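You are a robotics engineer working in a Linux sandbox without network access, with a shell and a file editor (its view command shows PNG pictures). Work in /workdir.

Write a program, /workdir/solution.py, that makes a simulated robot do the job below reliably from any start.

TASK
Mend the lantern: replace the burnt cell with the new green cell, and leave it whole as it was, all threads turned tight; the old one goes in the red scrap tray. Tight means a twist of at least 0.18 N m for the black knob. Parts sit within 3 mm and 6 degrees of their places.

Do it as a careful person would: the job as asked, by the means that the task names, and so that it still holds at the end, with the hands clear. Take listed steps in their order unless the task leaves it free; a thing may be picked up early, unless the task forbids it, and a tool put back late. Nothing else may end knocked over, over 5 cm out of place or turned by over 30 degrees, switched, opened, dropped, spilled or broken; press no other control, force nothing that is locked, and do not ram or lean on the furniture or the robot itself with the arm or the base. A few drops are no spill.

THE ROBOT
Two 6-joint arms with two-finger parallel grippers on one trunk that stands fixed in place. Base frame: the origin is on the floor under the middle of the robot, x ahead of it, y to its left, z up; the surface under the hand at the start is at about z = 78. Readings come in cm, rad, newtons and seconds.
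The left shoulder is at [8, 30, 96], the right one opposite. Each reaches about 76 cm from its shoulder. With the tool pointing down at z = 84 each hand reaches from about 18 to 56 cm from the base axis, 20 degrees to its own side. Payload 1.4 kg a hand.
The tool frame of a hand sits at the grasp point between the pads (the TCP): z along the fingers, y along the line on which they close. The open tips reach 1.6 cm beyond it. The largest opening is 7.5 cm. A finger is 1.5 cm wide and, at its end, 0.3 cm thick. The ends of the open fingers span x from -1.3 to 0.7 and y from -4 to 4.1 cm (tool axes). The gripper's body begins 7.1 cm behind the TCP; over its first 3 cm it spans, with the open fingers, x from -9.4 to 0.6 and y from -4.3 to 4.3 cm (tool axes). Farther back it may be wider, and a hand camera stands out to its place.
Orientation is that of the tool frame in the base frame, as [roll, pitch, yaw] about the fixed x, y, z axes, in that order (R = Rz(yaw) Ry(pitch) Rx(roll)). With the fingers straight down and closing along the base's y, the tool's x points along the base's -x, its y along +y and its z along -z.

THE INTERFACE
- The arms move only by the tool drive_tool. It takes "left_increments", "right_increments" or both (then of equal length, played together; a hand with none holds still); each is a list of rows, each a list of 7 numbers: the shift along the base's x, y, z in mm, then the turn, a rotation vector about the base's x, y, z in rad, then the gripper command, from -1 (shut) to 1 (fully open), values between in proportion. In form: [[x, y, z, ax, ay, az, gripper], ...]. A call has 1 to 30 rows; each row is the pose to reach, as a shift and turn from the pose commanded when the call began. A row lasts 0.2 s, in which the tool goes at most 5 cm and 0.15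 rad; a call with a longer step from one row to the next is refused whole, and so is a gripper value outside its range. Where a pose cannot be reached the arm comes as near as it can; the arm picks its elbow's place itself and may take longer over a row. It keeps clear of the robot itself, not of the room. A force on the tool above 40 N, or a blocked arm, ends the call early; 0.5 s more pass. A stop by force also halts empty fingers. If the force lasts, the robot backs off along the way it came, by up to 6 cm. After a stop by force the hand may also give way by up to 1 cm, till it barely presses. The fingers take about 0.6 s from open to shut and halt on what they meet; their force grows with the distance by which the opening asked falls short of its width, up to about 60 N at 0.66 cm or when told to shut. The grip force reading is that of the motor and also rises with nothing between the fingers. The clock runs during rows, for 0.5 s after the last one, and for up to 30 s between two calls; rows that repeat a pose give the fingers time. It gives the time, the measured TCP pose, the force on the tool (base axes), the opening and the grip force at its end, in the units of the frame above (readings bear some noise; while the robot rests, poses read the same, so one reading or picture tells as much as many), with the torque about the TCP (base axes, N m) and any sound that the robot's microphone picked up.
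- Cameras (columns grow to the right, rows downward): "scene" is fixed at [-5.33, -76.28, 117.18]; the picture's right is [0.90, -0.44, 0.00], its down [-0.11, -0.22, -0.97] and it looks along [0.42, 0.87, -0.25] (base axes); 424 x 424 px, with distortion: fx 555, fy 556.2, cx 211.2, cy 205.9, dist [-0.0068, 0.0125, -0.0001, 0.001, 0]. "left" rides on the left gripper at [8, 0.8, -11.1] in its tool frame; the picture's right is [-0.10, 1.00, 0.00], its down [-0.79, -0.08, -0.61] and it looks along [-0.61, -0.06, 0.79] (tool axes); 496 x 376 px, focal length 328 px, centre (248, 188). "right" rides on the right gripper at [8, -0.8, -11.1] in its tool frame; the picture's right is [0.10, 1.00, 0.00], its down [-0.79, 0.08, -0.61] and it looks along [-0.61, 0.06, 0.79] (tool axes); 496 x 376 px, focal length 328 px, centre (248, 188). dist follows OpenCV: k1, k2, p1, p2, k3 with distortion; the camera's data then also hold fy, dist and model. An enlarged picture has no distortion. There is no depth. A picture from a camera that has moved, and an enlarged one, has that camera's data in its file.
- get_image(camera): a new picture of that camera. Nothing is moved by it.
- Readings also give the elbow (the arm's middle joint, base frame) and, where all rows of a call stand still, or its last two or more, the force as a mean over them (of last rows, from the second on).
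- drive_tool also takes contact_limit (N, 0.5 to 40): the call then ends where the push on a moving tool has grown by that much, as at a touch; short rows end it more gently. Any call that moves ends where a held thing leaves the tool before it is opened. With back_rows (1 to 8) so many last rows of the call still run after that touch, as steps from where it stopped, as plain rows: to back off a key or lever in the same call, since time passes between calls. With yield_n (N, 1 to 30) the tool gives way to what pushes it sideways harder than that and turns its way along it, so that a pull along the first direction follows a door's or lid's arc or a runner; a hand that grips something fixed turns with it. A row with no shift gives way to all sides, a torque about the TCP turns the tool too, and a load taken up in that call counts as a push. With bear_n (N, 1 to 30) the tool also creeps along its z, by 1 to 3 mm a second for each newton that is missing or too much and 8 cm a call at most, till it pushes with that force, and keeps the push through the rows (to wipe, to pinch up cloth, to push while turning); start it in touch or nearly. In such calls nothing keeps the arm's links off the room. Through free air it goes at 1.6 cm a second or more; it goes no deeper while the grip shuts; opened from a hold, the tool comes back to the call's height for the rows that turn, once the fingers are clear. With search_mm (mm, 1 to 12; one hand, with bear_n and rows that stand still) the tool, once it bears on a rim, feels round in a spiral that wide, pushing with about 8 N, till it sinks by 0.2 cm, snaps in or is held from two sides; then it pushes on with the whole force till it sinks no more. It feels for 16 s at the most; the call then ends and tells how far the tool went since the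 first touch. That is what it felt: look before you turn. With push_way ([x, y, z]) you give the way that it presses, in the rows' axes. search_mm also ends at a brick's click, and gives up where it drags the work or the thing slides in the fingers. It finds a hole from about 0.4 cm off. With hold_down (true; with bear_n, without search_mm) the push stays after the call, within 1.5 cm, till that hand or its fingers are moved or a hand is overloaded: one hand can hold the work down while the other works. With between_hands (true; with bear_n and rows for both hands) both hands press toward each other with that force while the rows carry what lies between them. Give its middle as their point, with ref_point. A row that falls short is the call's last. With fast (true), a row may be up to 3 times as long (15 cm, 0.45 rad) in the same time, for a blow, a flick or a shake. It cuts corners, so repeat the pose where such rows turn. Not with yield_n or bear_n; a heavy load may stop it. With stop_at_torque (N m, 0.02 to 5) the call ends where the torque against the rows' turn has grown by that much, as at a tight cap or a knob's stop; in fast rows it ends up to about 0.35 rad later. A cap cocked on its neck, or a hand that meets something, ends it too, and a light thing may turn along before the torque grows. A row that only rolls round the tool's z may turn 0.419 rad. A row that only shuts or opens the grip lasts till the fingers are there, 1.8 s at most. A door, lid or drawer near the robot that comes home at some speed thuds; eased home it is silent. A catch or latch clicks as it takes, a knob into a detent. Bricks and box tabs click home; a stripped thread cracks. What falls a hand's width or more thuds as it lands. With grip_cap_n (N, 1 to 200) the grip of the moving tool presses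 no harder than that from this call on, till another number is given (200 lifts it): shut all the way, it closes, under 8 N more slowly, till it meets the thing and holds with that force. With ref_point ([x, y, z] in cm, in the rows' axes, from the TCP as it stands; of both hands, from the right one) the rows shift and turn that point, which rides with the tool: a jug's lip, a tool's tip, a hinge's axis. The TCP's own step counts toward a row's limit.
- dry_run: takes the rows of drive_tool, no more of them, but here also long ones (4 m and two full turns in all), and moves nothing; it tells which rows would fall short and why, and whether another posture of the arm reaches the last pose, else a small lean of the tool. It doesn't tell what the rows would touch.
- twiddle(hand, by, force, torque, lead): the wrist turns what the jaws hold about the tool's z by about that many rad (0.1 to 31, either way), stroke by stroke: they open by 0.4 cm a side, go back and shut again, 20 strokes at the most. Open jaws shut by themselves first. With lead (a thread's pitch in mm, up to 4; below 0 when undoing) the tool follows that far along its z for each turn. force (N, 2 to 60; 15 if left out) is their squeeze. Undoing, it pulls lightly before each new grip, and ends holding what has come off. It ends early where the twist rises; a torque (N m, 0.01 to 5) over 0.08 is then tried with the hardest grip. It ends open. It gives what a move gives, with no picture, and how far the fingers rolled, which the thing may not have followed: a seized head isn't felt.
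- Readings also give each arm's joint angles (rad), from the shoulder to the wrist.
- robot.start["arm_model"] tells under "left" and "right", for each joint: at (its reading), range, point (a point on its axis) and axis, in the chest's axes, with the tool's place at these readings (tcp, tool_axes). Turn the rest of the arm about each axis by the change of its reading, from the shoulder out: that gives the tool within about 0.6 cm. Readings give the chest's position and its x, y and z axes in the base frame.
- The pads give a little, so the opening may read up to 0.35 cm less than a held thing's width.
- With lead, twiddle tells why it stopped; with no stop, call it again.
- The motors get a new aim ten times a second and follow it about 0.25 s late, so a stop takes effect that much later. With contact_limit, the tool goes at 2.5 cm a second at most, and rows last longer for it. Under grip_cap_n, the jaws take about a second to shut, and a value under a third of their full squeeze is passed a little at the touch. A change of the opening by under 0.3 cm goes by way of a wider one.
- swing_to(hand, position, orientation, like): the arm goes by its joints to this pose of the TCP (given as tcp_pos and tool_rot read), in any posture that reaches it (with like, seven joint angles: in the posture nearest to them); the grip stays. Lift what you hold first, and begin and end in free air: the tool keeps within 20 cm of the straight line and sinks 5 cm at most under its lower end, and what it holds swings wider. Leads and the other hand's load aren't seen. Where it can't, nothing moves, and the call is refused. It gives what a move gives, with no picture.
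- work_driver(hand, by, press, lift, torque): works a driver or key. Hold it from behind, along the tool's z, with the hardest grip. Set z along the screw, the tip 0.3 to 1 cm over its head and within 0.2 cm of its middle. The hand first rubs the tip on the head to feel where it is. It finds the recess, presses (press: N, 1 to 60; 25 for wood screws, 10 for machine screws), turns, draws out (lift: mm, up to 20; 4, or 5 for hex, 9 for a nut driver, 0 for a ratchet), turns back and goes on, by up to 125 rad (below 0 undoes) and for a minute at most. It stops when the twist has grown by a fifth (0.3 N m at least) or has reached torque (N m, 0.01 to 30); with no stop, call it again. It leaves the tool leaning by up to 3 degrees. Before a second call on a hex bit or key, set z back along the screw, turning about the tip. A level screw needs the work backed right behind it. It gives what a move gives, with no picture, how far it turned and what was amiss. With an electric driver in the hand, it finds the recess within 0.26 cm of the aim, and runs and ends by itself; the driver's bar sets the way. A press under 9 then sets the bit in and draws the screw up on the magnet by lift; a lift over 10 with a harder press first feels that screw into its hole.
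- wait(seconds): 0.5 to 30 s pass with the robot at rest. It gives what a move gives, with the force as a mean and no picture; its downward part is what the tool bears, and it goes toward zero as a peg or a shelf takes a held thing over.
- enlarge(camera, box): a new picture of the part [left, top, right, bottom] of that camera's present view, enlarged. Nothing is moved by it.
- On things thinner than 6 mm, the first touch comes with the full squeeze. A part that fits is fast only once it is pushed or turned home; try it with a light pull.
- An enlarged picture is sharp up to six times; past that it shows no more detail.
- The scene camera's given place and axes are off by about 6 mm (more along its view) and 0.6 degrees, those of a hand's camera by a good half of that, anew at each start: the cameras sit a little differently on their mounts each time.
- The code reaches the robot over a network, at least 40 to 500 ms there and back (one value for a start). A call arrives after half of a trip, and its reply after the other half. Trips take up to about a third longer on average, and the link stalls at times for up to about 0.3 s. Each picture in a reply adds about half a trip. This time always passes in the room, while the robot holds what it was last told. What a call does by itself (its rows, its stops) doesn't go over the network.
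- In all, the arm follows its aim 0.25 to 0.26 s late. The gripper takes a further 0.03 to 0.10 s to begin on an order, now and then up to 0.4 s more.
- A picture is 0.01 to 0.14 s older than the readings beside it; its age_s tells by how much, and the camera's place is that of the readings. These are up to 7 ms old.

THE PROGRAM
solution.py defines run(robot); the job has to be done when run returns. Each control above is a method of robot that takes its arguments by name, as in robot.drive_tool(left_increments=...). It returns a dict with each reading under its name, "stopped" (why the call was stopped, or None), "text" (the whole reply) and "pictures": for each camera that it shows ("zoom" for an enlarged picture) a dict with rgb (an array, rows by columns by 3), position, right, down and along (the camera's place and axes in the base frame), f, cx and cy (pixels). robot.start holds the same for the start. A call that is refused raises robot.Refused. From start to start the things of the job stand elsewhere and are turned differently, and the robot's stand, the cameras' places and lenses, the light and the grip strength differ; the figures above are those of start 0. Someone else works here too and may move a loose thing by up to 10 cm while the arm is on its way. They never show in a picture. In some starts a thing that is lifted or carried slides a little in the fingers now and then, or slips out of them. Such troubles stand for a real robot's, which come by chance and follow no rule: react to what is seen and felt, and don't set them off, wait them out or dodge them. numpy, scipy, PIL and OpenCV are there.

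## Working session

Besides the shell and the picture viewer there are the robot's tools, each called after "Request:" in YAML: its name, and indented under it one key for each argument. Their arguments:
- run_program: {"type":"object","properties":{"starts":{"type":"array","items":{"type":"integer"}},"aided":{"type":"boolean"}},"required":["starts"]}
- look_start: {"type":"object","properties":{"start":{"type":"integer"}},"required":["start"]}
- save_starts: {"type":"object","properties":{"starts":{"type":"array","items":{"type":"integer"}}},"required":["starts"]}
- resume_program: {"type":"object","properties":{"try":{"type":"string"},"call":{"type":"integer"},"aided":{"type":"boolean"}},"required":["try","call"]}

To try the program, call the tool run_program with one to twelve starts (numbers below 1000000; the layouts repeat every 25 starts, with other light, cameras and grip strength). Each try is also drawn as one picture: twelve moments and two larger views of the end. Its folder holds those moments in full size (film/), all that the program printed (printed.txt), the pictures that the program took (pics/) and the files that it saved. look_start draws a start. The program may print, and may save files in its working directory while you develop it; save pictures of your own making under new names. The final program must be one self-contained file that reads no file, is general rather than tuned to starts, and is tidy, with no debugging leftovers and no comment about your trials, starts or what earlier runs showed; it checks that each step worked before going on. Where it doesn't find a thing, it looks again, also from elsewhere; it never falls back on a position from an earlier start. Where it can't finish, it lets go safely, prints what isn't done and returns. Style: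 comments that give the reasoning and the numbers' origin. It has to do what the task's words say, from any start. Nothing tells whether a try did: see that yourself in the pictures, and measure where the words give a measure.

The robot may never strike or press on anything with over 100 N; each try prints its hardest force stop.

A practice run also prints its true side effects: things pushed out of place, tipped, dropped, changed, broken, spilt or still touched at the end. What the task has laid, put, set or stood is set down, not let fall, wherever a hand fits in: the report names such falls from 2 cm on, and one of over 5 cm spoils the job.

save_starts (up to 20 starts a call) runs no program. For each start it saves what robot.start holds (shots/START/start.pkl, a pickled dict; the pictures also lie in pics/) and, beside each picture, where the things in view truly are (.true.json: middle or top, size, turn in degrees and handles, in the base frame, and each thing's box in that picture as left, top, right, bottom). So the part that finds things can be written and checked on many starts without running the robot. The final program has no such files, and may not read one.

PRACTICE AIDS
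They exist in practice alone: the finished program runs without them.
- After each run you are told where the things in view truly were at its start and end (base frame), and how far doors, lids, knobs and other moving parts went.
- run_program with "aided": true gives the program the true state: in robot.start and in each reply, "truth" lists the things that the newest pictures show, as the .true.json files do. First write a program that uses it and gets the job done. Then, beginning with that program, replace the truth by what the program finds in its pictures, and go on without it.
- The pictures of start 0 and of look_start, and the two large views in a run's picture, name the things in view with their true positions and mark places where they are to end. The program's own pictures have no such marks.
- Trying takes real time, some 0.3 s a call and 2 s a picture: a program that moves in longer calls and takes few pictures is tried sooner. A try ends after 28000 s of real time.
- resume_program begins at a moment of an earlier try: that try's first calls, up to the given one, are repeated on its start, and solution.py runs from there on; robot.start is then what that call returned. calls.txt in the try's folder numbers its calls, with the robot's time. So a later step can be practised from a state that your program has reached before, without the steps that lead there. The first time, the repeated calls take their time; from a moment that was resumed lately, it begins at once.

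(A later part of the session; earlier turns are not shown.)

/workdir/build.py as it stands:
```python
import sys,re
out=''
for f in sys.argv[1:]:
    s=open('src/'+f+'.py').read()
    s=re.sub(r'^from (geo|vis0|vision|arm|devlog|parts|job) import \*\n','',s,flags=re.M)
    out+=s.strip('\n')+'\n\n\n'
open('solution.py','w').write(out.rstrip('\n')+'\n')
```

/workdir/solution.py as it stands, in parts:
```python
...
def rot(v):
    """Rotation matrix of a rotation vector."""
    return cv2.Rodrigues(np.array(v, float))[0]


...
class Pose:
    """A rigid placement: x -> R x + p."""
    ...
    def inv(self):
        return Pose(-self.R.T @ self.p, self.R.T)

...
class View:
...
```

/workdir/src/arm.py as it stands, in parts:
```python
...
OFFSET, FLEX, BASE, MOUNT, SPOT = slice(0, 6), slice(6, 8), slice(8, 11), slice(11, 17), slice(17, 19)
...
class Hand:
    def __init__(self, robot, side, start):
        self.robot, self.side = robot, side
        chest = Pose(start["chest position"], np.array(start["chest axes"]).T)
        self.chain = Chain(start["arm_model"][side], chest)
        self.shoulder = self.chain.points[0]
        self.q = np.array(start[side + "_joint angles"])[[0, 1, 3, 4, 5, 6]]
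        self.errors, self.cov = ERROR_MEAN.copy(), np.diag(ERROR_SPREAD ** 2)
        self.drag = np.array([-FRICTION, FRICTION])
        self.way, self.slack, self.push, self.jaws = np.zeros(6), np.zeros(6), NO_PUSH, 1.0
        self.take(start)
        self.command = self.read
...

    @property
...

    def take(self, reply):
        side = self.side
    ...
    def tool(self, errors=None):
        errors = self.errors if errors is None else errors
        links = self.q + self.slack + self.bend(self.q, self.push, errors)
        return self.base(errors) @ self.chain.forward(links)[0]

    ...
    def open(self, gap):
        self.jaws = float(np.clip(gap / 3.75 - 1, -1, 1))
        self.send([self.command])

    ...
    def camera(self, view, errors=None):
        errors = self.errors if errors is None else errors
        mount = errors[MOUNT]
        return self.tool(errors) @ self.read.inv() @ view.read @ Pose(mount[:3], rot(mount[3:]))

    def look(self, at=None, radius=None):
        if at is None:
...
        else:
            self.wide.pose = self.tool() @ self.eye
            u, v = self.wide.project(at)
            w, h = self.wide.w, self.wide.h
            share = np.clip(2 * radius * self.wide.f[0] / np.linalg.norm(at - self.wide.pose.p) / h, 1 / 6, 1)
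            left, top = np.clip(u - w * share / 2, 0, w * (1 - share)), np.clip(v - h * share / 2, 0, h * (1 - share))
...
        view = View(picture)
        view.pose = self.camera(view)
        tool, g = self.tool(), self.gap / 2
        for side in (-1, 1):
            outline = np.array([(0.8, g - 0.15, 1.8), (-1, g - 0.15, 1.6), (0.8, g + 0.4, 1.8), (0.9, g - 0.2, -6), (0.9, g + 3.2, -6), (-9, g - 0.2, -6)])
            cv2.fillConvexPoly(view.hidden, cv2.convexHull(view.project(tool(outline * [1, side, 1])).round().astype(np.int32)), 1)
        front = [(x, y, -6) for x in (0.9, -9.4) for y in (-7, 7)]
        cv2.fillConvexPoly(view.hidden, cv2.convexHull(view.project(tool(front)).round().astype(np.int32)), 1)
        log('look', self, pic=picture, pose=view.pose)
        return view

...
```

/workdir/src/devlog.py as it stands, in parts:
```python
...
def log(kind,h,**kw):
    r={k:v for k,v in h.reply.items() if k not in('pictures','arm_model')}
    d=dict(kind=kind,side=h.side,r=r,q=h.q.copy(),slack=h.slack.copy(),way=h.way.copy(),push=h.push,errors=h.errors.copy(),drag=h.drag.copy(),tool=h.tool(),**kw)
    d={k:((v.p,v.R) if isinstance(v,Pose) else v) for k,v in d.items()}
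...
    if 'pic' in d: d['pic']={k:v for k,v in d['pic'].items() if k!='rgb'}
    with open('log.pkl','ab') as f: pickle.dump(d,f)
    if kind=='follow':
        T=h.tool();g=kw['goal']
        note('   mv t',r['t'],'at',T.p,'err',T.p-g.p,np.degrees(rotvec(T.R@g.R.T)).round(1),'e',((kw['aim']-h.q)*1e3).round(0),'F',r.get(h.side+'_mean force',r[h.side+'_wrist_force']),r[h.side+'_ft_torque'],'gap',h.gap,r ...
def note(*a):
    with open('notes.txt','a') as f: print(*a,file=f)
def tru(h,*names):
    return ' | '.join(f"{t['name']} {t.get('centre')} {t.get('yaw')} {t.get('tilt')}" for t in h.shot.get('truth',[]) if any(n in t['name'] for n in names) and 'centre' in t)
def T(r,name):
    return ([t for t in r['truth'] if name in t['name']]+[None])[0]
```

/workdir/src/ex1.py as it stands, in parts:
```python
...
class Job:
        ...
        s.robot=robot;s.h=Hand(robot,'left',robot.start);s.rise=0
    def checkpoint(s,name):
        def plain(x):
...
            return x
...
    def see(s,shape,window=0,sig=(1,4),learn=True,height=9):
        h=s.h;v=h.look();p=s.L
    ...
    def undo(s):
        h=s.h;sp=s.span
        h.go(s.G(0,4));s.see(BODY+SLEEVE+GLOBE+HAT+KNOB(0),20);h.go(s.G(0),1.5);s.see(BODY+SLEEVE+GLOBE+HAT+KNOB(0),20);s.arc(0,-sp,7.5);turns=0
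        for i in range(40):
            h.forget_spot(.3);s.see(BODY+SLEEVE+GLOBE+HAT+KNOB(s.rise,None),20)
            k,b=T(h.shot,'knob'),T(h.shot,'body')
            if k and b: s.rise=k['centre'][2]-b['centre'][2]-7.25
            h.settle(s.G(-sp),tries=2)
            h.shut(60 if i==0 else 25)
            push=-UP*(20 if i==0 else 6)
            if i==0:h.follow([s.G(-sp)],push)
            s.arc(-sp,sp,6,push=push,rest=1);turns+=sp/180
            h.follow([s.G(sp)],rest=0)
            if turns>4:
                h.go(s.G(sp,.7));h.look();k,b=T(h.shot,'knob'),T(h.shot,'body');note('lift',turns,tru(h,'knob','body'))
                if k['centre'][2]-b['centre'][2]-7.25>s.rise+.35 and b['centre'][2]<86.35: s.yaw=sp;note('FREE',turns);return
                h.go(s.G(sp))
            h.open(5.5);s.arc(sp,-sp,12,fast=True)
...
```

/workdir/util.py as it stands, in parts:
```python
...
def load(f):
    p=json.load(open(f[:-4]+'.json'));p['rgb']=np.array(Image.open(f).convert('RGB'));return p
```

Request:
run_program:
  starts: [0,1,2,3,4,5]
  aided: true

```text
start 0: the program crashed; ended at 0 s after 1 calls; force stops 0; side effects: none; picture: runs/011_start0/film.png
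truly, at the start (base frame, cm): green cell middle [31.6, -0.4, 82.0], turned 160.0 degrees; light tower middle [43.5, 15.0, 86.9], turned -90.0 degrees; lantern globe middle [43.5, 15.0, 88.5], turned -90.0 degrees; lantern hat middle [43.5, 15.0, 91.4], turned -90.0 degrees; black knob middle [43.5, 15.0, 93.4], turned -90.0 degrees; red scrap tray top [42.5, -13.5, 79.2], turned -90.0 degrees; lantern body middle [43.5, 15.0, 86.2], turned -90.0 degrees; grey rework board middle [42.5, 15.0, 79.5], turned -90.0 degrees; battery lead middle [42.5, -45.6, 79.0], turned to -0.0 degrees (shut 0.0, open 110.0); battery lead middle [43.4, -45.8, 79.1], turned to 0.0 degrees (shut 0.0, open 110.0); red scrap tray middle [42.5, -13.5, 80.5], turned -90.0 degrees; battery lead middle [41.9, -46.1, 78.9], turned to 0.0 degrees (shut 0.0, open 110.0); battery lead middle [43.8, -46.6, 79.3], turned to 0.0 degrees (shut 0.0, open 110.0); driver board middle [41.2, -48.2, 78.6], turned to -0.0 degrees (shut 0.0, open 170.0); battery middle [43.7, -50.4, 79.3], turned 174.0 degrees; battery middle [50.1, -48.0, 79.3], turned 3.0 degrees
truly, at the end (base frame, cm): green cell middle [31.6, -0.4, 82.0], turned 160.0 degrees; light tower middle [43.5, 15.0, 86.9], turned -90.0 degrees; lantern globe middle [43.5, 15.0, 88.5], turned -90.0 degrees; lantern hat middle [43.5, 15.0, 91.4], turned -90.0 degrees; black knob middle [43.5, 15.0, 93.4], turned -90.0 degrees; red scrap tray top [42.5, -13.5, 79.2], turned -90.0 degrees; lantern body middle [43.5, 15.0, 86.2], turned -90.0 degrees; grey rework board middle [42.5, 15.0, 79.5], turned -90.0 degrees; battery lead middle [42.5, -45.6, 79.0], turned to -0.0 degrees (shut 0.0, open 110.0); battery lead middle [43.4, -45.8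, 79.1], turned to 0.0 degrees (shut 0.0, open 110.0); red scrap tray middle [42.5, -13.5, 80.5], turned -90.0 degrees; battery lead middle [41.9, -46.1, 78.9], turned to 0.0 degrees (shut 0.0, open 110.0); battery lead middle [43.8, -46.6, 79.3], turned to 0.0 degrees (shut 0.0, open 110.0); driver board middle [41.2, -48.2, 78.6], turned to -0.0 degrees (shut 0.0, open 170.0); battery middle [43.7, -50.4, 79.3], turned 174.0 degrees; battery middle [50.1, -48.0, 79.3], turned 3.0 degrees
truly, parts that move: battery lead turns from 0 (shut) to 110 (open) degrees: -0 at the start, -0 to -0 on the way, -0 at the end; battery lead turns from 0 (shut) to 110 (open) degrees: 0 at the start, 0 to 0 on the way, 0 at the end; battery lead turns from 0 (shut) to 110 (open) degrees: 0 at the start, 0 to 0 on the way, 0 at the end; battery lead turns from 0 (shut) to 110 (open) degrees: 0 at the start, 0 to 0 on the way, 0 at the end; driver board turns from 0 (shut) to 170 (open) degrees: -0 at the start, -0 to -0 on the way, -0 at the end
Traceback (most recent call last):
  File "solution.py", line 556, in run
    j=Job(robot);t=time.time();j.begin();j.checkpoint('begun');j.undo();j.checkpoint('free');h=j.h
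                               ~~~~~~~^^
  File "solution.py", line 516, in begin
    h=s.h;v=h.look();note('mount',h.learn_mount(v),h.errors[MOUNT])
            ~~~~~~^^
  File "solution.py", line 380, in look
    self.take(self.robot.get_image(camera=self.side))
    ~~~~~~~~~^^^^^^^^^^^^^^^^^^^^^^^^^^^^^^^^^^^^^^^^
  File "solution.py", line 281, in take
    self.reply, self.gap = reply, reply[side + "_finger_gap"]
                                  ~~~~~^^^^^^^^^^^^^^^^^^^^^^
KeyError: 'left_finger_gap'

start 1: the program crashed; ended at 1 s after 1 calls; force stops 0; side effects: none; picture: runs/011_start1/film.png
truly, at the start (base frame, cm): green cell middle [36.0, 28.6, 82.0], turned 102.0 degrees; light tower middle [43.5, 25.0, 86.9], turned -90.0 degrees; lantern globe middle [43.5, 25.0, 88.5], turned -90.0 degrees; lantern hat middle [43.5, 25.0, 91.4], turned -90.0 degrees; black knob middle [43.5, 25.0, 93.4], turned -90.0 degrees; red scrap tray top [42.5, -3.5, 79.2], turned -90.0 degrees; battery lead middle [42.5, -35.6, 79.0], turned to -0.0 degrees (shut 0.0, open 110.0); battery lead middle [41.9, -36.1, 78.9], turned to 0.0 degrees (shut 0.0, open 110.0); battery lead middle [43.4, -35.8, 79.1], turned to 0.0 degrees (shut 0.0, open 110.0); driver board middle [41.2, -38.2, 78.6], turned to -0.0 degrees (shut 0.0, open 170.0); battery middle [33.8, -38.0, 79.3], turned -4.0 degrees; battery middle [43.7, -40.4, 79.3], turned 174.0 degrees; driver board middle [35.9, -40.0, 78.6], turned to -0.0 degrees (shut 0.0, open 170.0); battery lead middle [35.6, -42.1, 78.9], turned to 0.0 degrees (shut 0.0, open 110.0); lantern body middle [43.5, 25.0, 86.2], turned -90.0 degrees; battery middle [50.1, -38.0, 79.3], turned 3.0 degrees
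truly, at the end (base frame, cm): green cell middle [36.0, 28.6, 82.0], turned 102.0 degrees; light tower middle [43.5, 25.0, 86.9], turned -90.0 degrees; lantern globe middle [43.5, 25.0, 88.5], turned -90.0 degrees; lantern hat middle [43.5, 25.0, 91.4], turned -90.0 degrees; black knob middle [43.5, 25.0, 93.4], turned -90.0 degrees; red scrap tray top [42.5, -3.5, 79.2], turned -90.0 degrees; battery lead middle [42.5, -35.6, 79.0], turned to -0.0 degrees (shut 0.0, open 110.0); battery lead middle [41.9, -36.1, 78.9], turned to 0.0 degrees (shut 0.0, open 110.0); battery lead middle [43.4, -35.8, 79.1], turned to 0.0 degrees (shut 0.0, open 110.0); driver board middle [41.2, -38.2, 78.6], turned to -0.0 degrees (shut 0.0, open 170.0); battery middle [33.8, -38.0, 79.3], turned -4.0 degrees; battery middle [43.7, -40.4, 79.3], turned 174.0 degrees; driver board middle [35.9, -40.0, 78.6], turned to -0.0 degrees (shut 0.0, open 170.0); battery lead middle [35.6, -42.1, 78.9], turned to 0.0 degrees (shut 0.0, open 110.0); lantern body middle [43.5, 25.0, 86.2], turned -90.0 degrees; battery middle [50.1, -38.0, 79.3], turned 3.0 degrees
truly, parts that move: battery lead turns from 0 (shut) to 110 (open) degrees: -0 at the start, -0 to -0 on the way, -0 at the end; battery lead turns from 0 (shut) to 110 (open) degrees: 0 at the start, 0 to 0 on the way, 0 at the end; battery lead turns from 0 (shut) to 110 (open) degrees: 0 at the start, 0 to 0 on the way, 0 at the end; driver board turns from 0 (shut) to 170 (open) degrees: -0 at the start, -0 to -0 on the way, -0 at the end; driver board turns from 0 (shut) to 170 (open) degrees: -0 at the start, -0 to -0 on the way, -0 at the end; battery lead turns from 0 (shut) to 110 (open) degrees: 0 at the start, 0 to 0 on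 the way, 0 at the end
Traceback (most recent call last):
  File "solution.py", line 556, in run
    j=Job(robot);t=time.time();j.begin();j.checkpoint('begun');j.undo();j.checkpoint('free');h=j.h
                               ~~~~~~~^^
  File "solution.py", line 516, in begin
    h=s.h;v=h.look();note('mount',h.learn_mount(v),h.errors[MOUNT])
            ~~~~~~^^
  File "solution.py", line 380, in look
    self.take(self.robot.get_image(camera=self.side))
    ~~~~~~~~~^^^^^^^^^^^^^^^^^^^^^^^^^^^^^^^^^^^^^^^^
  File "solution.py", line 281, in take
    self.reply, self.gap = reply, reply[side + "_finger_gap"]
                                  ~~~~~^^^^^^^^^^^^^^^^^^^^^^
KeyError: 'left_finger_gap'

start 2: the program crashed; ended at 1 s after 1 calls; force stops 0; side effects: none; picture: runs/011_start2/film.png
truly, at the start (base frame, cm): green cell middle [45.7, 10.3, 82.0], turned 165.0 degrees; light tower middle [48.5, 20.0, 86.9], turned -90.0 degrees; lantern globe middle [48.5, 20.0, 88.5], turned -90.0 degrees; lantern hat middle [48.5, 20.0, 91.4], turned -90.0 degrees; black knob middle [48.5, 20.0, 93.4], turned -90.0 degrees; red scrap tray top [47.5, -8.5, 79.2], turned -90.0 degrees; lantern body middle [48.5, 20.0, 86.2], turned -90.0 degrees; battery middle [38.8, -43.0, 79.3], turned -4.0 degrees; battery lead middle [47.5, -40.6, 79.0], turned to -0.0 degrees (shut 0.0, open 110.0); battery lead middle [46.9, -41.1, 78.9], turned to 0.0 degrees (shut 0.0, open 110.0); grey rework board middle [47.5, 20.0, 79.5], turned -90.0 degrees; battery lead middle [48.8, -41.6, 79.3], turned to 0.0 degrees (shut 0.0, open 110.0); driver board middle [46.2, -43.2, 78.6], turned to -0.0 degrees (shut 0.0, open 170.0); driver board middle [40.9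, -45.0, 78.6], turned to -0.0 degrees (shut 0.0, open 170.0); battery middle [48.7, -45.4, 79.3], turned 174.0 degrees; battery middle [55.1, -43.0, 79.3], turned 3.0 degrees
truly, at the end (base frame, cm): green cell middle [45.7, 10.3, 82.0], turned 165.0 degrees; light tower middle [48.5, 20.0, 86.9], turned -90.0 degrees; lantern globe middle [48.5, 20.0, 88.5], turned -90.0 degrees; lantern hat middle [48.5, 20.0, 91.4], turned -90.0 degrees; black knob middle [48.5, 20.0, 93.4], turned -90.0 degrees; red scrap tray top [47.5, -8.5, 79.2], turned -90.0 degrees; lantern body middle [48.5, 20.0, 86.2], turned -90.0 degrees; battery middle [38.8, -43.0, 79.3], turned -4.0 degrees; battery lead middle [47.5, -40.6, 79.0], turned to -0.0 degrees (shut 0.0, open 110.0); battery lead middle [46.9, -41.1, 78.9], turned to 0.0 degrees (shut 0.0, open 110.0); grey rework board middle [47.5, 20.0, 79.5], turned -90.0 degrees; battery lead middle [48.8, -41.6, 79.3], turned to 0.0 degrees (shut 0.0, open 110.0); driver board middle [46.2, -43.2, 78.6], turned to -0.0 degrees (shut 0.0, open 170.0); driver board middle [40.9, -45.0, 78.6], turned to -0.0 degrees (shut 0.0, open 170.0); battery middle [48.7, -45.4, 79.3], turned 174.0 degrees; battery middle [55.1, -43.0, 79.3], turned 3.0 degrees
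truly, parts that move: battery lead turns from 0 (shut) to 110 (open) degrees: -0 at the start, -0 to -0 on the way, -0 at the end; battery lead turns from 0 (shut) to 110 (open) degrees: 0 at the start, 0 to 0 on the way, 0 at the end; battery lead turns from 0 (shut) to 110 (open) degrees: 0 at the start, 0 to 0 on the way, 0 at the end; driver board turns from 0 (shut) to 170 (open) degrees: -0 at the start, -0 to -0 on the way, -0 at the end; driver board turns from 0 (shut) to 170 (open) degrees: -0 at the start, -0 to -0 on the way, -0 at the end
Traceback (most recent call last):
  File "solution.py", line 556, in run
    j=Job(robot);t=time.time();j.begin();j.checkpoint('begun');j.undo();j.checkpoint('free');h=j.h
                               ~~~~~~~^^
  File "solution.py", line 516, in begin
    h=s.h;v=h.look();note('mount',h.learn_mount(v),h.errors[MOUNT])
            ~~~~~~^^
  File "solution.py", line 380, in look
    self.take(self.robot.get_image(camera=self.side))
    ~~~~~~~~~^^^^^^^^^^^^^^^^^^^^^^^^^^^^^^^^^^^^^^^^
  File "solution.py", line 281, in take
    self.reply, self.gap = reply, reply[side + "_finger_gap"]
                                  ~~~~~^^^^^^^^^^^^^^^^^^^^^^
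KeyError: 'left_finger_gap'

start 3: the program crashed; ended at 0 s after 1 calls; force stops 0; side effects: none; picture: runs/011_start3/film.png
truly, at the start (base frame, cm): green cell middle [41.2, 13.2, 82.0], turned -117.0 degrees; light tower middle [38.5, 20.0, 86.9], turned -90.0 degrees; lantern globe middle [38.5, 20.0, 88.5], turned -90.0 degrees; lantern hat middle [38.5, 20.0, 91.4], turned -90.0 degrees; black knob middle [38.5, 20.0, 93.4], turned -90.0 degrees; red scrap tray top [36.6, -4.4, 79.2], turned 15.0 degrees; lantern body middle [38.5, 20.0, 86.2], turned -90.0 degrees; battery lead middle [38.4, -40.8, 79.1], turned to 0.0 degrees (shut 0.0, open 110.0); battery lead middle [37.5, -40.6, 79.0], turned to -0.0 degrees (shut 0.0, open 110.0); grey rework board middle [37.5, 20.0, 79.5], turned -90.0 degrees; battery lead middle [38.8, -41.6, 79.3], turned to 0.0 degrees (shut 0.0, open 110.0); battery middle [45.1, -43.0, 79.3], turned 3.0 degrees; battery middle [38.7, -45.4, 79.3], turned 174.0 degrees; driver board middle [42.7, -45.2, 78.6], turned to 0.0 degrees (shut 0.0, open 170.0); battery middle [49.7, -43.0, 79.3], turned 6.0 degrees; driver board middle [52.6, -44.8, 78.6], turned to -0.0 degrees (shut 0.0, open 170.0)
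truly, at the end (base frame, cm): green cell middle [41.2, 13.2, 82.0], turned -117.0 degrees; light tower middle [38.5, 20.0, 86.9], turned -90.0 degrees; lantern globe middle [38.5, 20.0, 88.5], turned -90.0 degrees; lantern hat middle [38.5, 20.0, 91.4], turned -90.0 degrees; black knob middle [38.5, 20.0, 93.4], turned -90.0 degrees; red scrap tray top [36.6, -4.4, 79.2], turned 15.0 degrees; lantern body middle [38.5, 20.0, 86.2], turned -90.0 degrees; battery lead middle [38.4, -40.8, 79.1], turned to 0.0 degrees (shut 0.0, open 110.0); battery lead middle [37.5, -40.6, 79.0], turned to -0.0 degrees (shut 0.0, open 110.0); grey rework board middle [37.5, 20.0, 79.5], turned -90.0 degrees; battery lead middle [38.8, -41.6, 79.3], turned to 0.0 degrees (shut 0.0, open 110.0); battery middle [45.1, -43.0, 79.3], turned 3.0 degrees; battery middle [38.7, -45.4, 79.3], turned 174.0 degrees; driver board middle [42.7, -45.2, 78.6], turned to 0.0 degrees (shut 0.0, open 170.0); battery middle [49.7, -43.0, 79.3], turned 6.0 degrees; driver board middle [52.6, -44.8, 78.6], turned to -0.0 degrees (shut 0.0, open 170.0)
truly, parts that move: battery lead turns from 0 (shut) to 110 (open) degrees: 0 at the start, 0 to 0 on the way, 0 at the end; battery lead turns from 0 (shut) to 110 (open) degrees: -0 at the start, -0 to -0 on the way, -0 at the end; battery lead turns from 0 (shut) to 110 (open) degrees: 0 at the start, 0 to 0 on the way, 0 at the end; driver board turns from 0 (shut) to 170 (open) degrees: 0 at the start, 0 to 0 on the way, 0 at the end; driver board turns from 0 (shut) to 170 (open) degrees: -0 at the start, -0 to -0 on the way, -0 at the end
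Traceback (most recent call last):
  File "solution.py", line 556, in run
    j=Job(robot);t=time.time();j.begin();j.checkpoint('begun');j.undo();j.checkpoint('free');h=j.h
                               ~~~~~~~^^
  File "solution.py", line 516, in begin
    h=s.h;v=h.look();note('mount',h.learn_mount(v),h.errors[MOUNT])
            ~~~~~~^^
  File "solution.py", line 380, in look
    self.take(self.robot.get_image(camera=self.side))
    ~~~~~~~~~^^^^^^^^^^^^^^^^^^^^^^^^^^^^^^^^^^^^^^^^
  File "solution.py", line 281, in take
    self.reply, self.gap = reply, reply[side + "_finger_gap"]
                                  ~~~~~^^^^^^^^^^^^^^^^^^^^^^
KeyError: 'left_finger_gap'

start 4: the program crashed; ended at 0 s after 1 calls; force stops 0; side effects: none; picture: runs/011_start4/film.png
truly, at the start (base frame, cm): green cell middle [38.6, 15.9, 82.0], turned 54.0 degrees; light tower middle [48.5, 15.0, 86.9], turned -90.0 degrees; lantern globe middle [48.5, 15.0, 88.5], turned -90.0 degrees; lantern hat middle [48.5, 15.0, 91.4], turned -90.0 degrees; black knob middle [48.5, 15.0, 93.4], turned -90.0 degrees; red scrap tray top [53.6, -4.7, 79.2], turned 77.0 degrees; lantern body middle [48.5, 15.0, 86.2], turned -90.0 degrees; grey rework board middle [47.5, 15.0, 79.5], turned -90.0 degrees; battery lead middle [47.5, -45.6, 79.0], turned to -0.0 degrees (shut 0.0, open 110.0); battery lead middle [46.9, -46.1, 78.9], turned to 0.0 degrees (shut 0.0, open 110.0); battery middle [38.8, -48.0, 79.3], turned -4.0 degrees; battery lead middle [48.4, -45.8, 79.1], turned to 0.0 degrees (shut 0.0, open 110.0); battery lead middle [48.8, -46.6, 79.3], turned to 0.0 degrees (shut 0.0, open 110.0); driver board middle [46.2, -48.2, 78.6], turned to -0.0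 degrees (shut 0.0, open 170.0); battery middle [48.7, -50.4, 79.3], turned 174.0 degrees; battery middle [55.1, -48.0, 79.3], turned 3.0 degrees
truly, at the end (base frame, cm): green cell middle [38.6, 15.9, 82.0], turned 54.0 degrees; light tower middle [48.5, 15.0, 86.9], turned -90.0 degrees; lantern globe middle [48.5, 15.0, 88.5], turned -90.0 degrees; lantern hat middle [48.5, 15.0, 91.4], turned -90.0 degrees; black knob middle [48.5, 15.0, 93.4], turned -90.0 degrees; red scrap tray top [53.6, -4.7, 79.2], turned 77.0 degrees; lantern body middle [48.5, 15.0, 86.2], turned -90.0 degrees; grey rework board middle [47.5, 15.0, 79.5], turned -90.0 degrees; battery lead middle [47.5, -45.6, 79.0], turned to -0.0 degrees (shut 0.0, open 110.0); battery lead middle [46.9, -46.1, 78.9], turned to 0.0 degrees (shut 0.0, open 110.0); battery middle [38.8, -48.0, 79.3], turned -4.0 degrees; battery lead middle [48.4, -45.8, 79.1], turned to 0.0 degrees (shut 0.0, open 110.0); battery lead middle [48.8, -46.6, 79.3], turned to 0.0 degrees (shut 0.0, open 110.0); driver board middle [46.2, -48.2, 78.6], turned to -0.0 degrees (shut 0.0, open 170.0); battery middle [48.7, -50.4, 79.3], turned 174.0 degrees; battery middle [55.1, -48.0, 79.3], turned 3.0 degrees
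truly, parts that move: battery lead turns from 0 (shut) to 110 (open) degrees: -0 at the start, -0 to -0 on the way, -0 at the end; battery lead turns from 0 (shut) to 110 (open) degrees: 0 at the start, 0 to 0 on the way, 0 at the end; battery lead turns from 0 (shut) to 110 (open) degrees: 0 at the start, 0 to 0 on the way, 0 at the end; battery lead turns from 0 (shut) to 110 (open) degrees: 0 at the start, 0 to 0 on the way, 0 at the end; driver board turns from 0 (shut) to 170 (open) degrees: -0 at the start, -0 to -0 on the way, -0 at the end
Traceback (most recent call last):
  File "solution.py", line 556, in run
    j=Job(robot);t=time.time();j.begin();j.checkpoint('begun');j.undo();j.checkpoint('free');h=j.h
                               ~~~~~~~^^
  File "solution.py", line 516, in begin
    h=s.h;v=h.look();note('mount',h.learn_mount(v),h.errors[MOUNT])
            ~~~~~~^^
  File "solution.py", line 380, in look
    self.take(self.robot.get_image(camera=self.side))
    ~~~~~~~~~^^^^^^^^^^^^^^^^^^^^^^^^^^^^^^^^^^^^^^^^
  File "solution.py", line 281, in take
    self.reply, self.gap = reply, reply[side + "_finger_gap"]
                                  ~~~~~^^^^^^^^^^^^^^^^^^^^^^
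KeyError: 'left_finger_gap'

start 5: the program crashed; ended at 0 s after 1 calls; force stops 0; side effects: none; picture: runs/011_start5/film.png
truly, at the start (base frame, cm): green cell middle [51.9, -13.7, 82.0], turned -141.0 degrees; light tower middle [48.5, 5.0, 86.9], turned -90.0 degrees; lantern globe middle [48.5, 5.0, 88.5], turned -90.0 degrees; lantern hat middle [48.5, 5.0, 91.4], turned -90.0 degrees; black knob middle [48.5, 5.0, 93.4], turned -90.0 degrees; red scrap tray top [47.5, -23.5, 79.2], turned -90.0 degrees; red scrap tray middle [47.5, -23.5, 80.5], turned -90.0 degrees; lantern body middle [48.5, 5.0, 86.2], turned -90.0 degrees; grey rework board middle [47.5, 5.0, 79.5], turned -90.0 degrees; battery middle [38.8, -58.0, 79.3], turned -4.0 degrees; driver board middle [40.9, -60.0, 78.6], turned to -0.0 degrees (shut 0.0, open 170.0); battery middle [48.7, -60.4, 79.3], turned 174.0 degrees; green press button middle [74.6, -29.1, 85.7], slid to -0.0 (shut 0.0, open 0.5); thin nylon block middle [75.5, -37.8, 84.0], turned -78.0 degrees; battery tray middle [51.5, -65.0, 79.1], turned -90.0 degrees; driver board middle [62.6, -59.8, 78.6], turned to -0.0 degrees (shut 0.0, open 170.0)
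truly, at the end (base frame, cm): green cell middle [51.9, -13.7, 82.0], turned -141.0 degrees; light tower middle [48.5, 5.0, 86.9], turned -90.0 degrees; lantern globe middle [48.5, 5.0, 88.5], turned -90.0 degrees; lantern hat middle [48.5, 5.0, 91.4], turned -90.0 degrees; black knob middle [48.5, 5.0, 93.4], turned -90.0 degrees; red scrap tray top [47.5, -23.5, 79.2], turned -90.0 degrees; red scrap tray middle [47.5, -23.5, 80.5], turned -90.0 degrees; lantern body middle [48.5, 5.0, 86.2], turned -90.0 degrees; grey rework board middle [47.5, 5.0, 79.5], turned -90.0 degrees; battery middle [38.8, -58.0, 79.3], turned -4.0 degrees; driver board middle [40.9, -60.0, 78.6], turned to -0.0 degrees (shut 0.0, open 170.0); battery middle [48.7, -60.4, 79.3], turned 174.0 degrees; green press button middle [74.6, -29.1, 85.7], slid to -0.0 (shut 0.0, open 0.5); thin nylon block middle [75.5, -37.8, 84.0], turned -78.0 degrees; battery tray middle [51.5, -65.0, 79.1], turned -90.0 degrees; driver board middle [62.6, -59.8, 78.6], turned to -0.0 degrees (shut 0.0, open 170.0)
truly, parts that move: driver board turns from 0 (shut) to 170 (open) degrees: -0 at the start, -0 to -0 on the way, -0 at the end; green press button slides from 0 (shut) to 5 (open) mm: -0 at the start, -0 to -0 on the way, -0 at the end; driver board turns from 0 (shut) to 170 (open) degrees: -0 at the start, -0 to -0 on the way, -0 at the end
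Traceback (most recent call last):
  File "solution.py", line 556, in run
    j=Job(robot);t=time.time();j.begin();j.checkpoint('begun');j.undo();j.checkpoint('free');h=j.h
                               ~~~~~~~^^
  File "solution.py", line 516, in begin
    h=s.h;v=h.look();note('mount',h.learn_mount(v),h.errors[MOUNT])
            ~~~~~~^^
  File "solution.py", line 380, in look
    self.take(self.robot.get_image(camera=self.side))
    ~~~~~~~~~^^^^^^^^^^^^^^^^^^^^^^^^^^^^^^^^^^^^^^^^
  File "solution.py", line 281, in take
    self.reply, self.gap = reply, reply[side + "_finger_gap"]
                                  ~~~~~^^^^^^^^^^^^^^^^^^^^^^
KeyError: 'left_finger_gap'
```

```bash
cd /workdir; rm -rf runs/011_*; python3 - <<'E'
s=open('src/arm.py').read()
s=s.replace('''            self.take(self.robot.get_image(camera=self.side))
            picture = self.reply["pictures"][self.side]''','''            self.shot = self.robot.get_image(camera=self.side)
            picture = self.shot["pictures"][self.side]''')
s=s.replace('''            self.take(self.robot.enlarge(camera=self.side, box=[int(left), int(top), int(left + w * share), int(top + h * share)]))
            picture = self.reply["pictures"]["zoom"]''','''            self.shot = self.robot.enlarge(camera=self.side, box=[int(left), int(top), int(left + w * share), int(top + h * share)])
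            picture = self.shot["pictures"]["zoom"]''')
s=s.replace('''        view.pose = self.camera(view)
        self.eye = self.tool().inv() @ view.pose
        if at is None:
            self.wide = View(picture)
''','''        view.pose = self.camera(view)
''')
s=s.replace('''        self.command = self.read

    def take''','''        self.command = self.read
        self.wide = View(start["pictures"][side])
        self.bracket = self.read.inv() @ self.wide.read

    @property
    def eye(self):
        mount = self.errors[MOUNT]
        return self.bracket @ Pose(mount[:3], rot(mount[3:]))

    def take''')
s=s.replace('''        return self.tool(errors) @ self.read.inv() @ view.read @ Pose(mount[:3], rot(mount[3:]))''','''        return self.tool(errors) @ self.read.inv() @ view.read @ Pose(mount[:3], rot(mount[3:]))''')
open('src/arm.py','w').write(s)
s=open('src/devlog.py').read()
s=s.replace("h.reply.get('truth',[])","h.shot.get('truth',[])").replace("    if 'pic' in d:","    if kind=='look': d['truth']=h.shot.get('truth');d['keys']=list(h.shot)\n    if 'pic' in d:")
open('src/devlog.py','w').write(s)
s=open('src/ex1.py').read()
s=s.replace("T(h.reply,","T(h.shot,")
a=s.index("    def checkpoint");b=s.index("    def see")
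s=s[:a]+'''    def checkpoint(s,name):
        def plain(x):
            if isinstance(x,(Pose,Chain,Hand,Job)): return (type(x).__name__,{k:plain(v) for k,v in x.__dict__.items() if k not in('robot','reply','shot','wide')})
            return x
        pickle.dump(plain(s),open(f'cp_{name}.pkl','wb'));note('CHECKPOINT',name,s.h.reply['t'])
'''+s[b:]
open('src/ex1.py','w').write(s)
E
cat > mock.py <<'E'
"""kinematic stand-in that only catches crashes"""
import sys,os,pickle,copy,numpy as np,importlib.util
from scipy.spatial.transform import Rotation as Ro
class Mock:
    class Refused(Exception):pass
    def __init__(s,st):
        s.start=pickle.load(open(f'/workdir/shots/{st}/start.pkl','rb'))
        import json,glob
        s.start['truth']=json.load(open(glob.glob(f'/workdir/shots/{st}/pics/*scene.true.json')[0]))['things']
        s.r={k:v for k,v in s.start.items() if k not in('pictures','arm_model')};s.r['text']='';s.r['stopped']=None;s.M={}
        for h in('left','right'):
            p,R=s.pose(h);c=s.start['pictures'][h];s.M[h]=(R.T@(c['position']-p),R.T@np.array([c['right'],c['down'],c['along']]).T)
    def pose(s,h): return np.array(s.r[h+'_tcp_pos']),Ro.from_euler('xyz',s.r[h+'_tool_rot']).as_matrix()
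    def drive_tool(s,**kw):
        s.r=dict(s.r)
        for h in('left','right'):
            rows=kw.get(h+'_increments')
            if rows:
                a=np.array([[0]*7]+rows);k=3 if kw.get('fast') else 1
                assert len(rows)<=30 and np.linalg.norm(np.diff(a[:,:3],axis=0),axis=1).max()<=50*k
                Rs=Ro.from_rotvec(a[:,3:6]);assert (Rs[1:]*Rs[:-1].inv()).magnitude().max()<=.15*k
                p,R=s.pose(h);s.r[h+'_tcp_pos']=p+a[-1,:3]/10;s.r[h+'_tool_rot']=(Rs[-1]*Ro.from_matrix(R)).as_euler('xyz');s.r[h+'_finger_gap']=max(2.7,(a[-1,6]+1)*3.75);s.r['t']+=len(rows)*.2+.7
        return s.r
    def get_image(s,camera):
        c=dict(s.start['pictures'][camera])
        if camera!='scene':
            p,R=s.pose(camera);A=R@s.M[camera][1];c.update(position=p+R@s.M[camera][0],right=A[:,0],down=A[:,1],along=A[:,2])
        return dict(pictures={camera:c},truth=s.start['truth'])
    def enlarge(s,camera,box):
        assert box[0]>=0 and box[1]>=0 and box[2]<=496 and box[3]<=376
        r=s.get_image(camera);return dict(r,pictures=dict(zoom=r['pictures'][camera]))
if __name__=='__main__':
    os.makedirs('/tmp/mock',exist_ok=True);os.chdir('/tmp/mock');os.system('rm -f *')
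    import runpy;m=Mock(int(sys.argv[1]));runpy.run_path('/workdir/solution.py')['run'](m);print('t',m.r['t'])
E
python3 build.py geo vis0 arm devlog ex1; time python3 mock.py 0 2>&1 | tail -8; head -20 /tmp/mock/notes.txt | cut -c1-200
```

```text
Traceback (most recent call last):
  File "/workdir/mock.py", line 34, in <module>
    import runpy;m=Mock(int(sys.argv[1]));runpy.run_path('/workdir/solution.py')['run'](m);print('t',m.r['t'])
                                          ~~~~~~~~~~~~~~~~~~~~~~~~~~~~~~~~~~~~~~~~~~~~~^^^
  File "/workdir/solution.py", line 559, in run
    h.go(j.G(j.yaw,2.5),1);h.look();h.look(h.tool().p-UP*2,4);note(tru(h,'knob','body'));j.checkpoint('lifted');print(time.time()-t)
             ^^^^^
AttributeError: 'Job' object has no attribute 'yaw'
mount True [ 0.42  0.1   0.11 -0.    0.    0.  ]
   mv t 2.3 at [34.66 29.88 98.91] err [-0.8  -0.06 -0.02] [-1.   0.8  1. ] e [ 0.  0. -0.  0.  0. -0.] F [0.3, 0.4, 0.5] [-0.01, 0.02, 0.02] gap 7.5  ['']
   mv t 4.8 at [ 28.88  23.73 104.75] err [-0.12 -0.27  0.75] [-0.8 -1.1 -1.4] e [ 0.  0. -0.  0.  0.  0.] F [0.3, 0.4, 0.5] [-0.01, 0.02, 0.02] gap 7.5  ['']
   mv t 6.7 at [29.05 21.48 96.53] err [-0.01  0.09 -0.12] [ 0.3 -0.7  0.6] e [ 0.  0. -0.  0.  0.  0.] F [0.3, 0.4, 0.5] [-0.01, 0.02, 0.02] gap 7.5  ['']
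see 0.02 478 0.59 pre [43.87 13.29 96.23] [-2.24  2.52] post [43.87 13.29 96.23] [-2.24  2.52] black knob [43.5, 15.0, 93.4] -90.0 0 | lantern body [43.5, 15.0, 86.2] -90.0 0
   mv t 9.600000000000001 at [38.98 27.13 93.25] err [ 0.26  0.05 -0.16] [-0.3  0.3 -0.4] e [-0.  0. -0.  0. -0.  0.] F [0.3, 0.4, 0.5] [-0.01, 0.02, 0.02] gap 7.5  ['']
see 0.02 478 0.53 pre [41.7  14.01 95.1 ] [-0.96  2.84] post [41.7  14.01 95.1 ] [-0.96  2.84] black knob [43.5, 15.0, 93.4] -90.0 0 | lantern body [43.5, 15.0, 86.2] -90.0 0
   mv t 12.500000000000002 at [34.81 18.96 97.66] err [ 0.23  0.   -0.17] [0.7 0.1 0.3] e [ 0.  0. -0. -0.  0.  0.] F [0.3, 0.4, 0.5] [-0.01, 0.02, 0.02] gap 7.5  ['']
see 0.01 406 0.68 pre [45.83 15.87 95.85] [-5.3  -1.82] post [45.83 15.87 95.85] [-5.3  -1.82] black knob [43.5, 15.0, 93.4] -90.0 0 | lantern body [43.5, 15.0, 86.2] -90.0 0
   mv t 15.400000000000002 at [31.41 10.34 92.79] err [-0.01  0.12 -0.62] [0.7 0.2 0.2] e [-0. -0.  0. -0. -0. -0.] F [0.3, 0.4, 0.5] [-0.01, 0.02, 0.02] gap 7.5  ['']
see 0.02 478 0.66 pre [44.19 13.9  94.56] [-2.04  0.34] post [44.19 13.9  94.56] [-2.04  0.34] black knob [43.5, 15.0, 93.4] -90.0 0 | lantern body [43.5, 15.0, 86.2] -90.0 0
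   mv t 18.300000000000004 at [32.78 19.59 91.51] err [-0.02  0.04  0.01] [-0.1 -0.4 -0.3] e [-0.  0. -0. -0.  0. -0.] F [0.3, 0.4, 0.5] [-0.01, 0.02, 0.02] gap 7.5  ['']
see 0.03 459 0.53 pre [44.34 16.31 94.58] [-0.81 -0.44] post [44.34 16.31 94.58] [-0.81 -0.44] black knob [43.5, 15.0, 93.4] -90.0 0 | lantern body [43.5, 15.0, 86.2] -90.0 0
errors [0.   0.   0.   0.   0.   0.   0.05 1.4 ] 0.5 [0.3 1.2] [0.42 0.1  0.11]
span (100, 15)
CHECKPOINT begun 18.300000000000004
   mv t 20.800000000000004 at [43.15 15.18 97.4 ] err [ 0.15 -0.02 -0.22] [0.2 0.2 0.1] e [ 0.  0. -0.  0. -0.  0.] F [0.3, 0.4, 0.5] [-0.01, 0.02, 0.02] gap 7.5  ['']
see 0.0 265 nan pre [43.27 14.86 93.28] [0.87 0.3 ] post [43.27 14.86 93.28] [0.87 0.3 ] black knob [43.5, 15.0, 93.4] -90.0 0 | lantern body [43.5, 15.0, 86.2] -90.0 0
   mv t 22.900000000000006 at [42.98 15.18 93.67] err [-0.02 -0.02  0.05] [-0.1 -0.2 -0.2] e [ 0.  0. -0.  0.  0.  0.] F [0.3, 0.4, 0.5] [-0.01, 0.02, 0.02] gap 7.5  ['']
see 0.0 307 nan pre [43.57 15.47 93.22] [ 0.18 -1.74] post [43.57 15.47 93.22] [ 0.18 -1.74] black knob [43.5, 15.0, 93.4] -90.0 0 | lantern body [43.5, 15.0, 86.2] -90.0 0
real	0m33.955s
user	0m33.658s
sys	0m0.329s
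```

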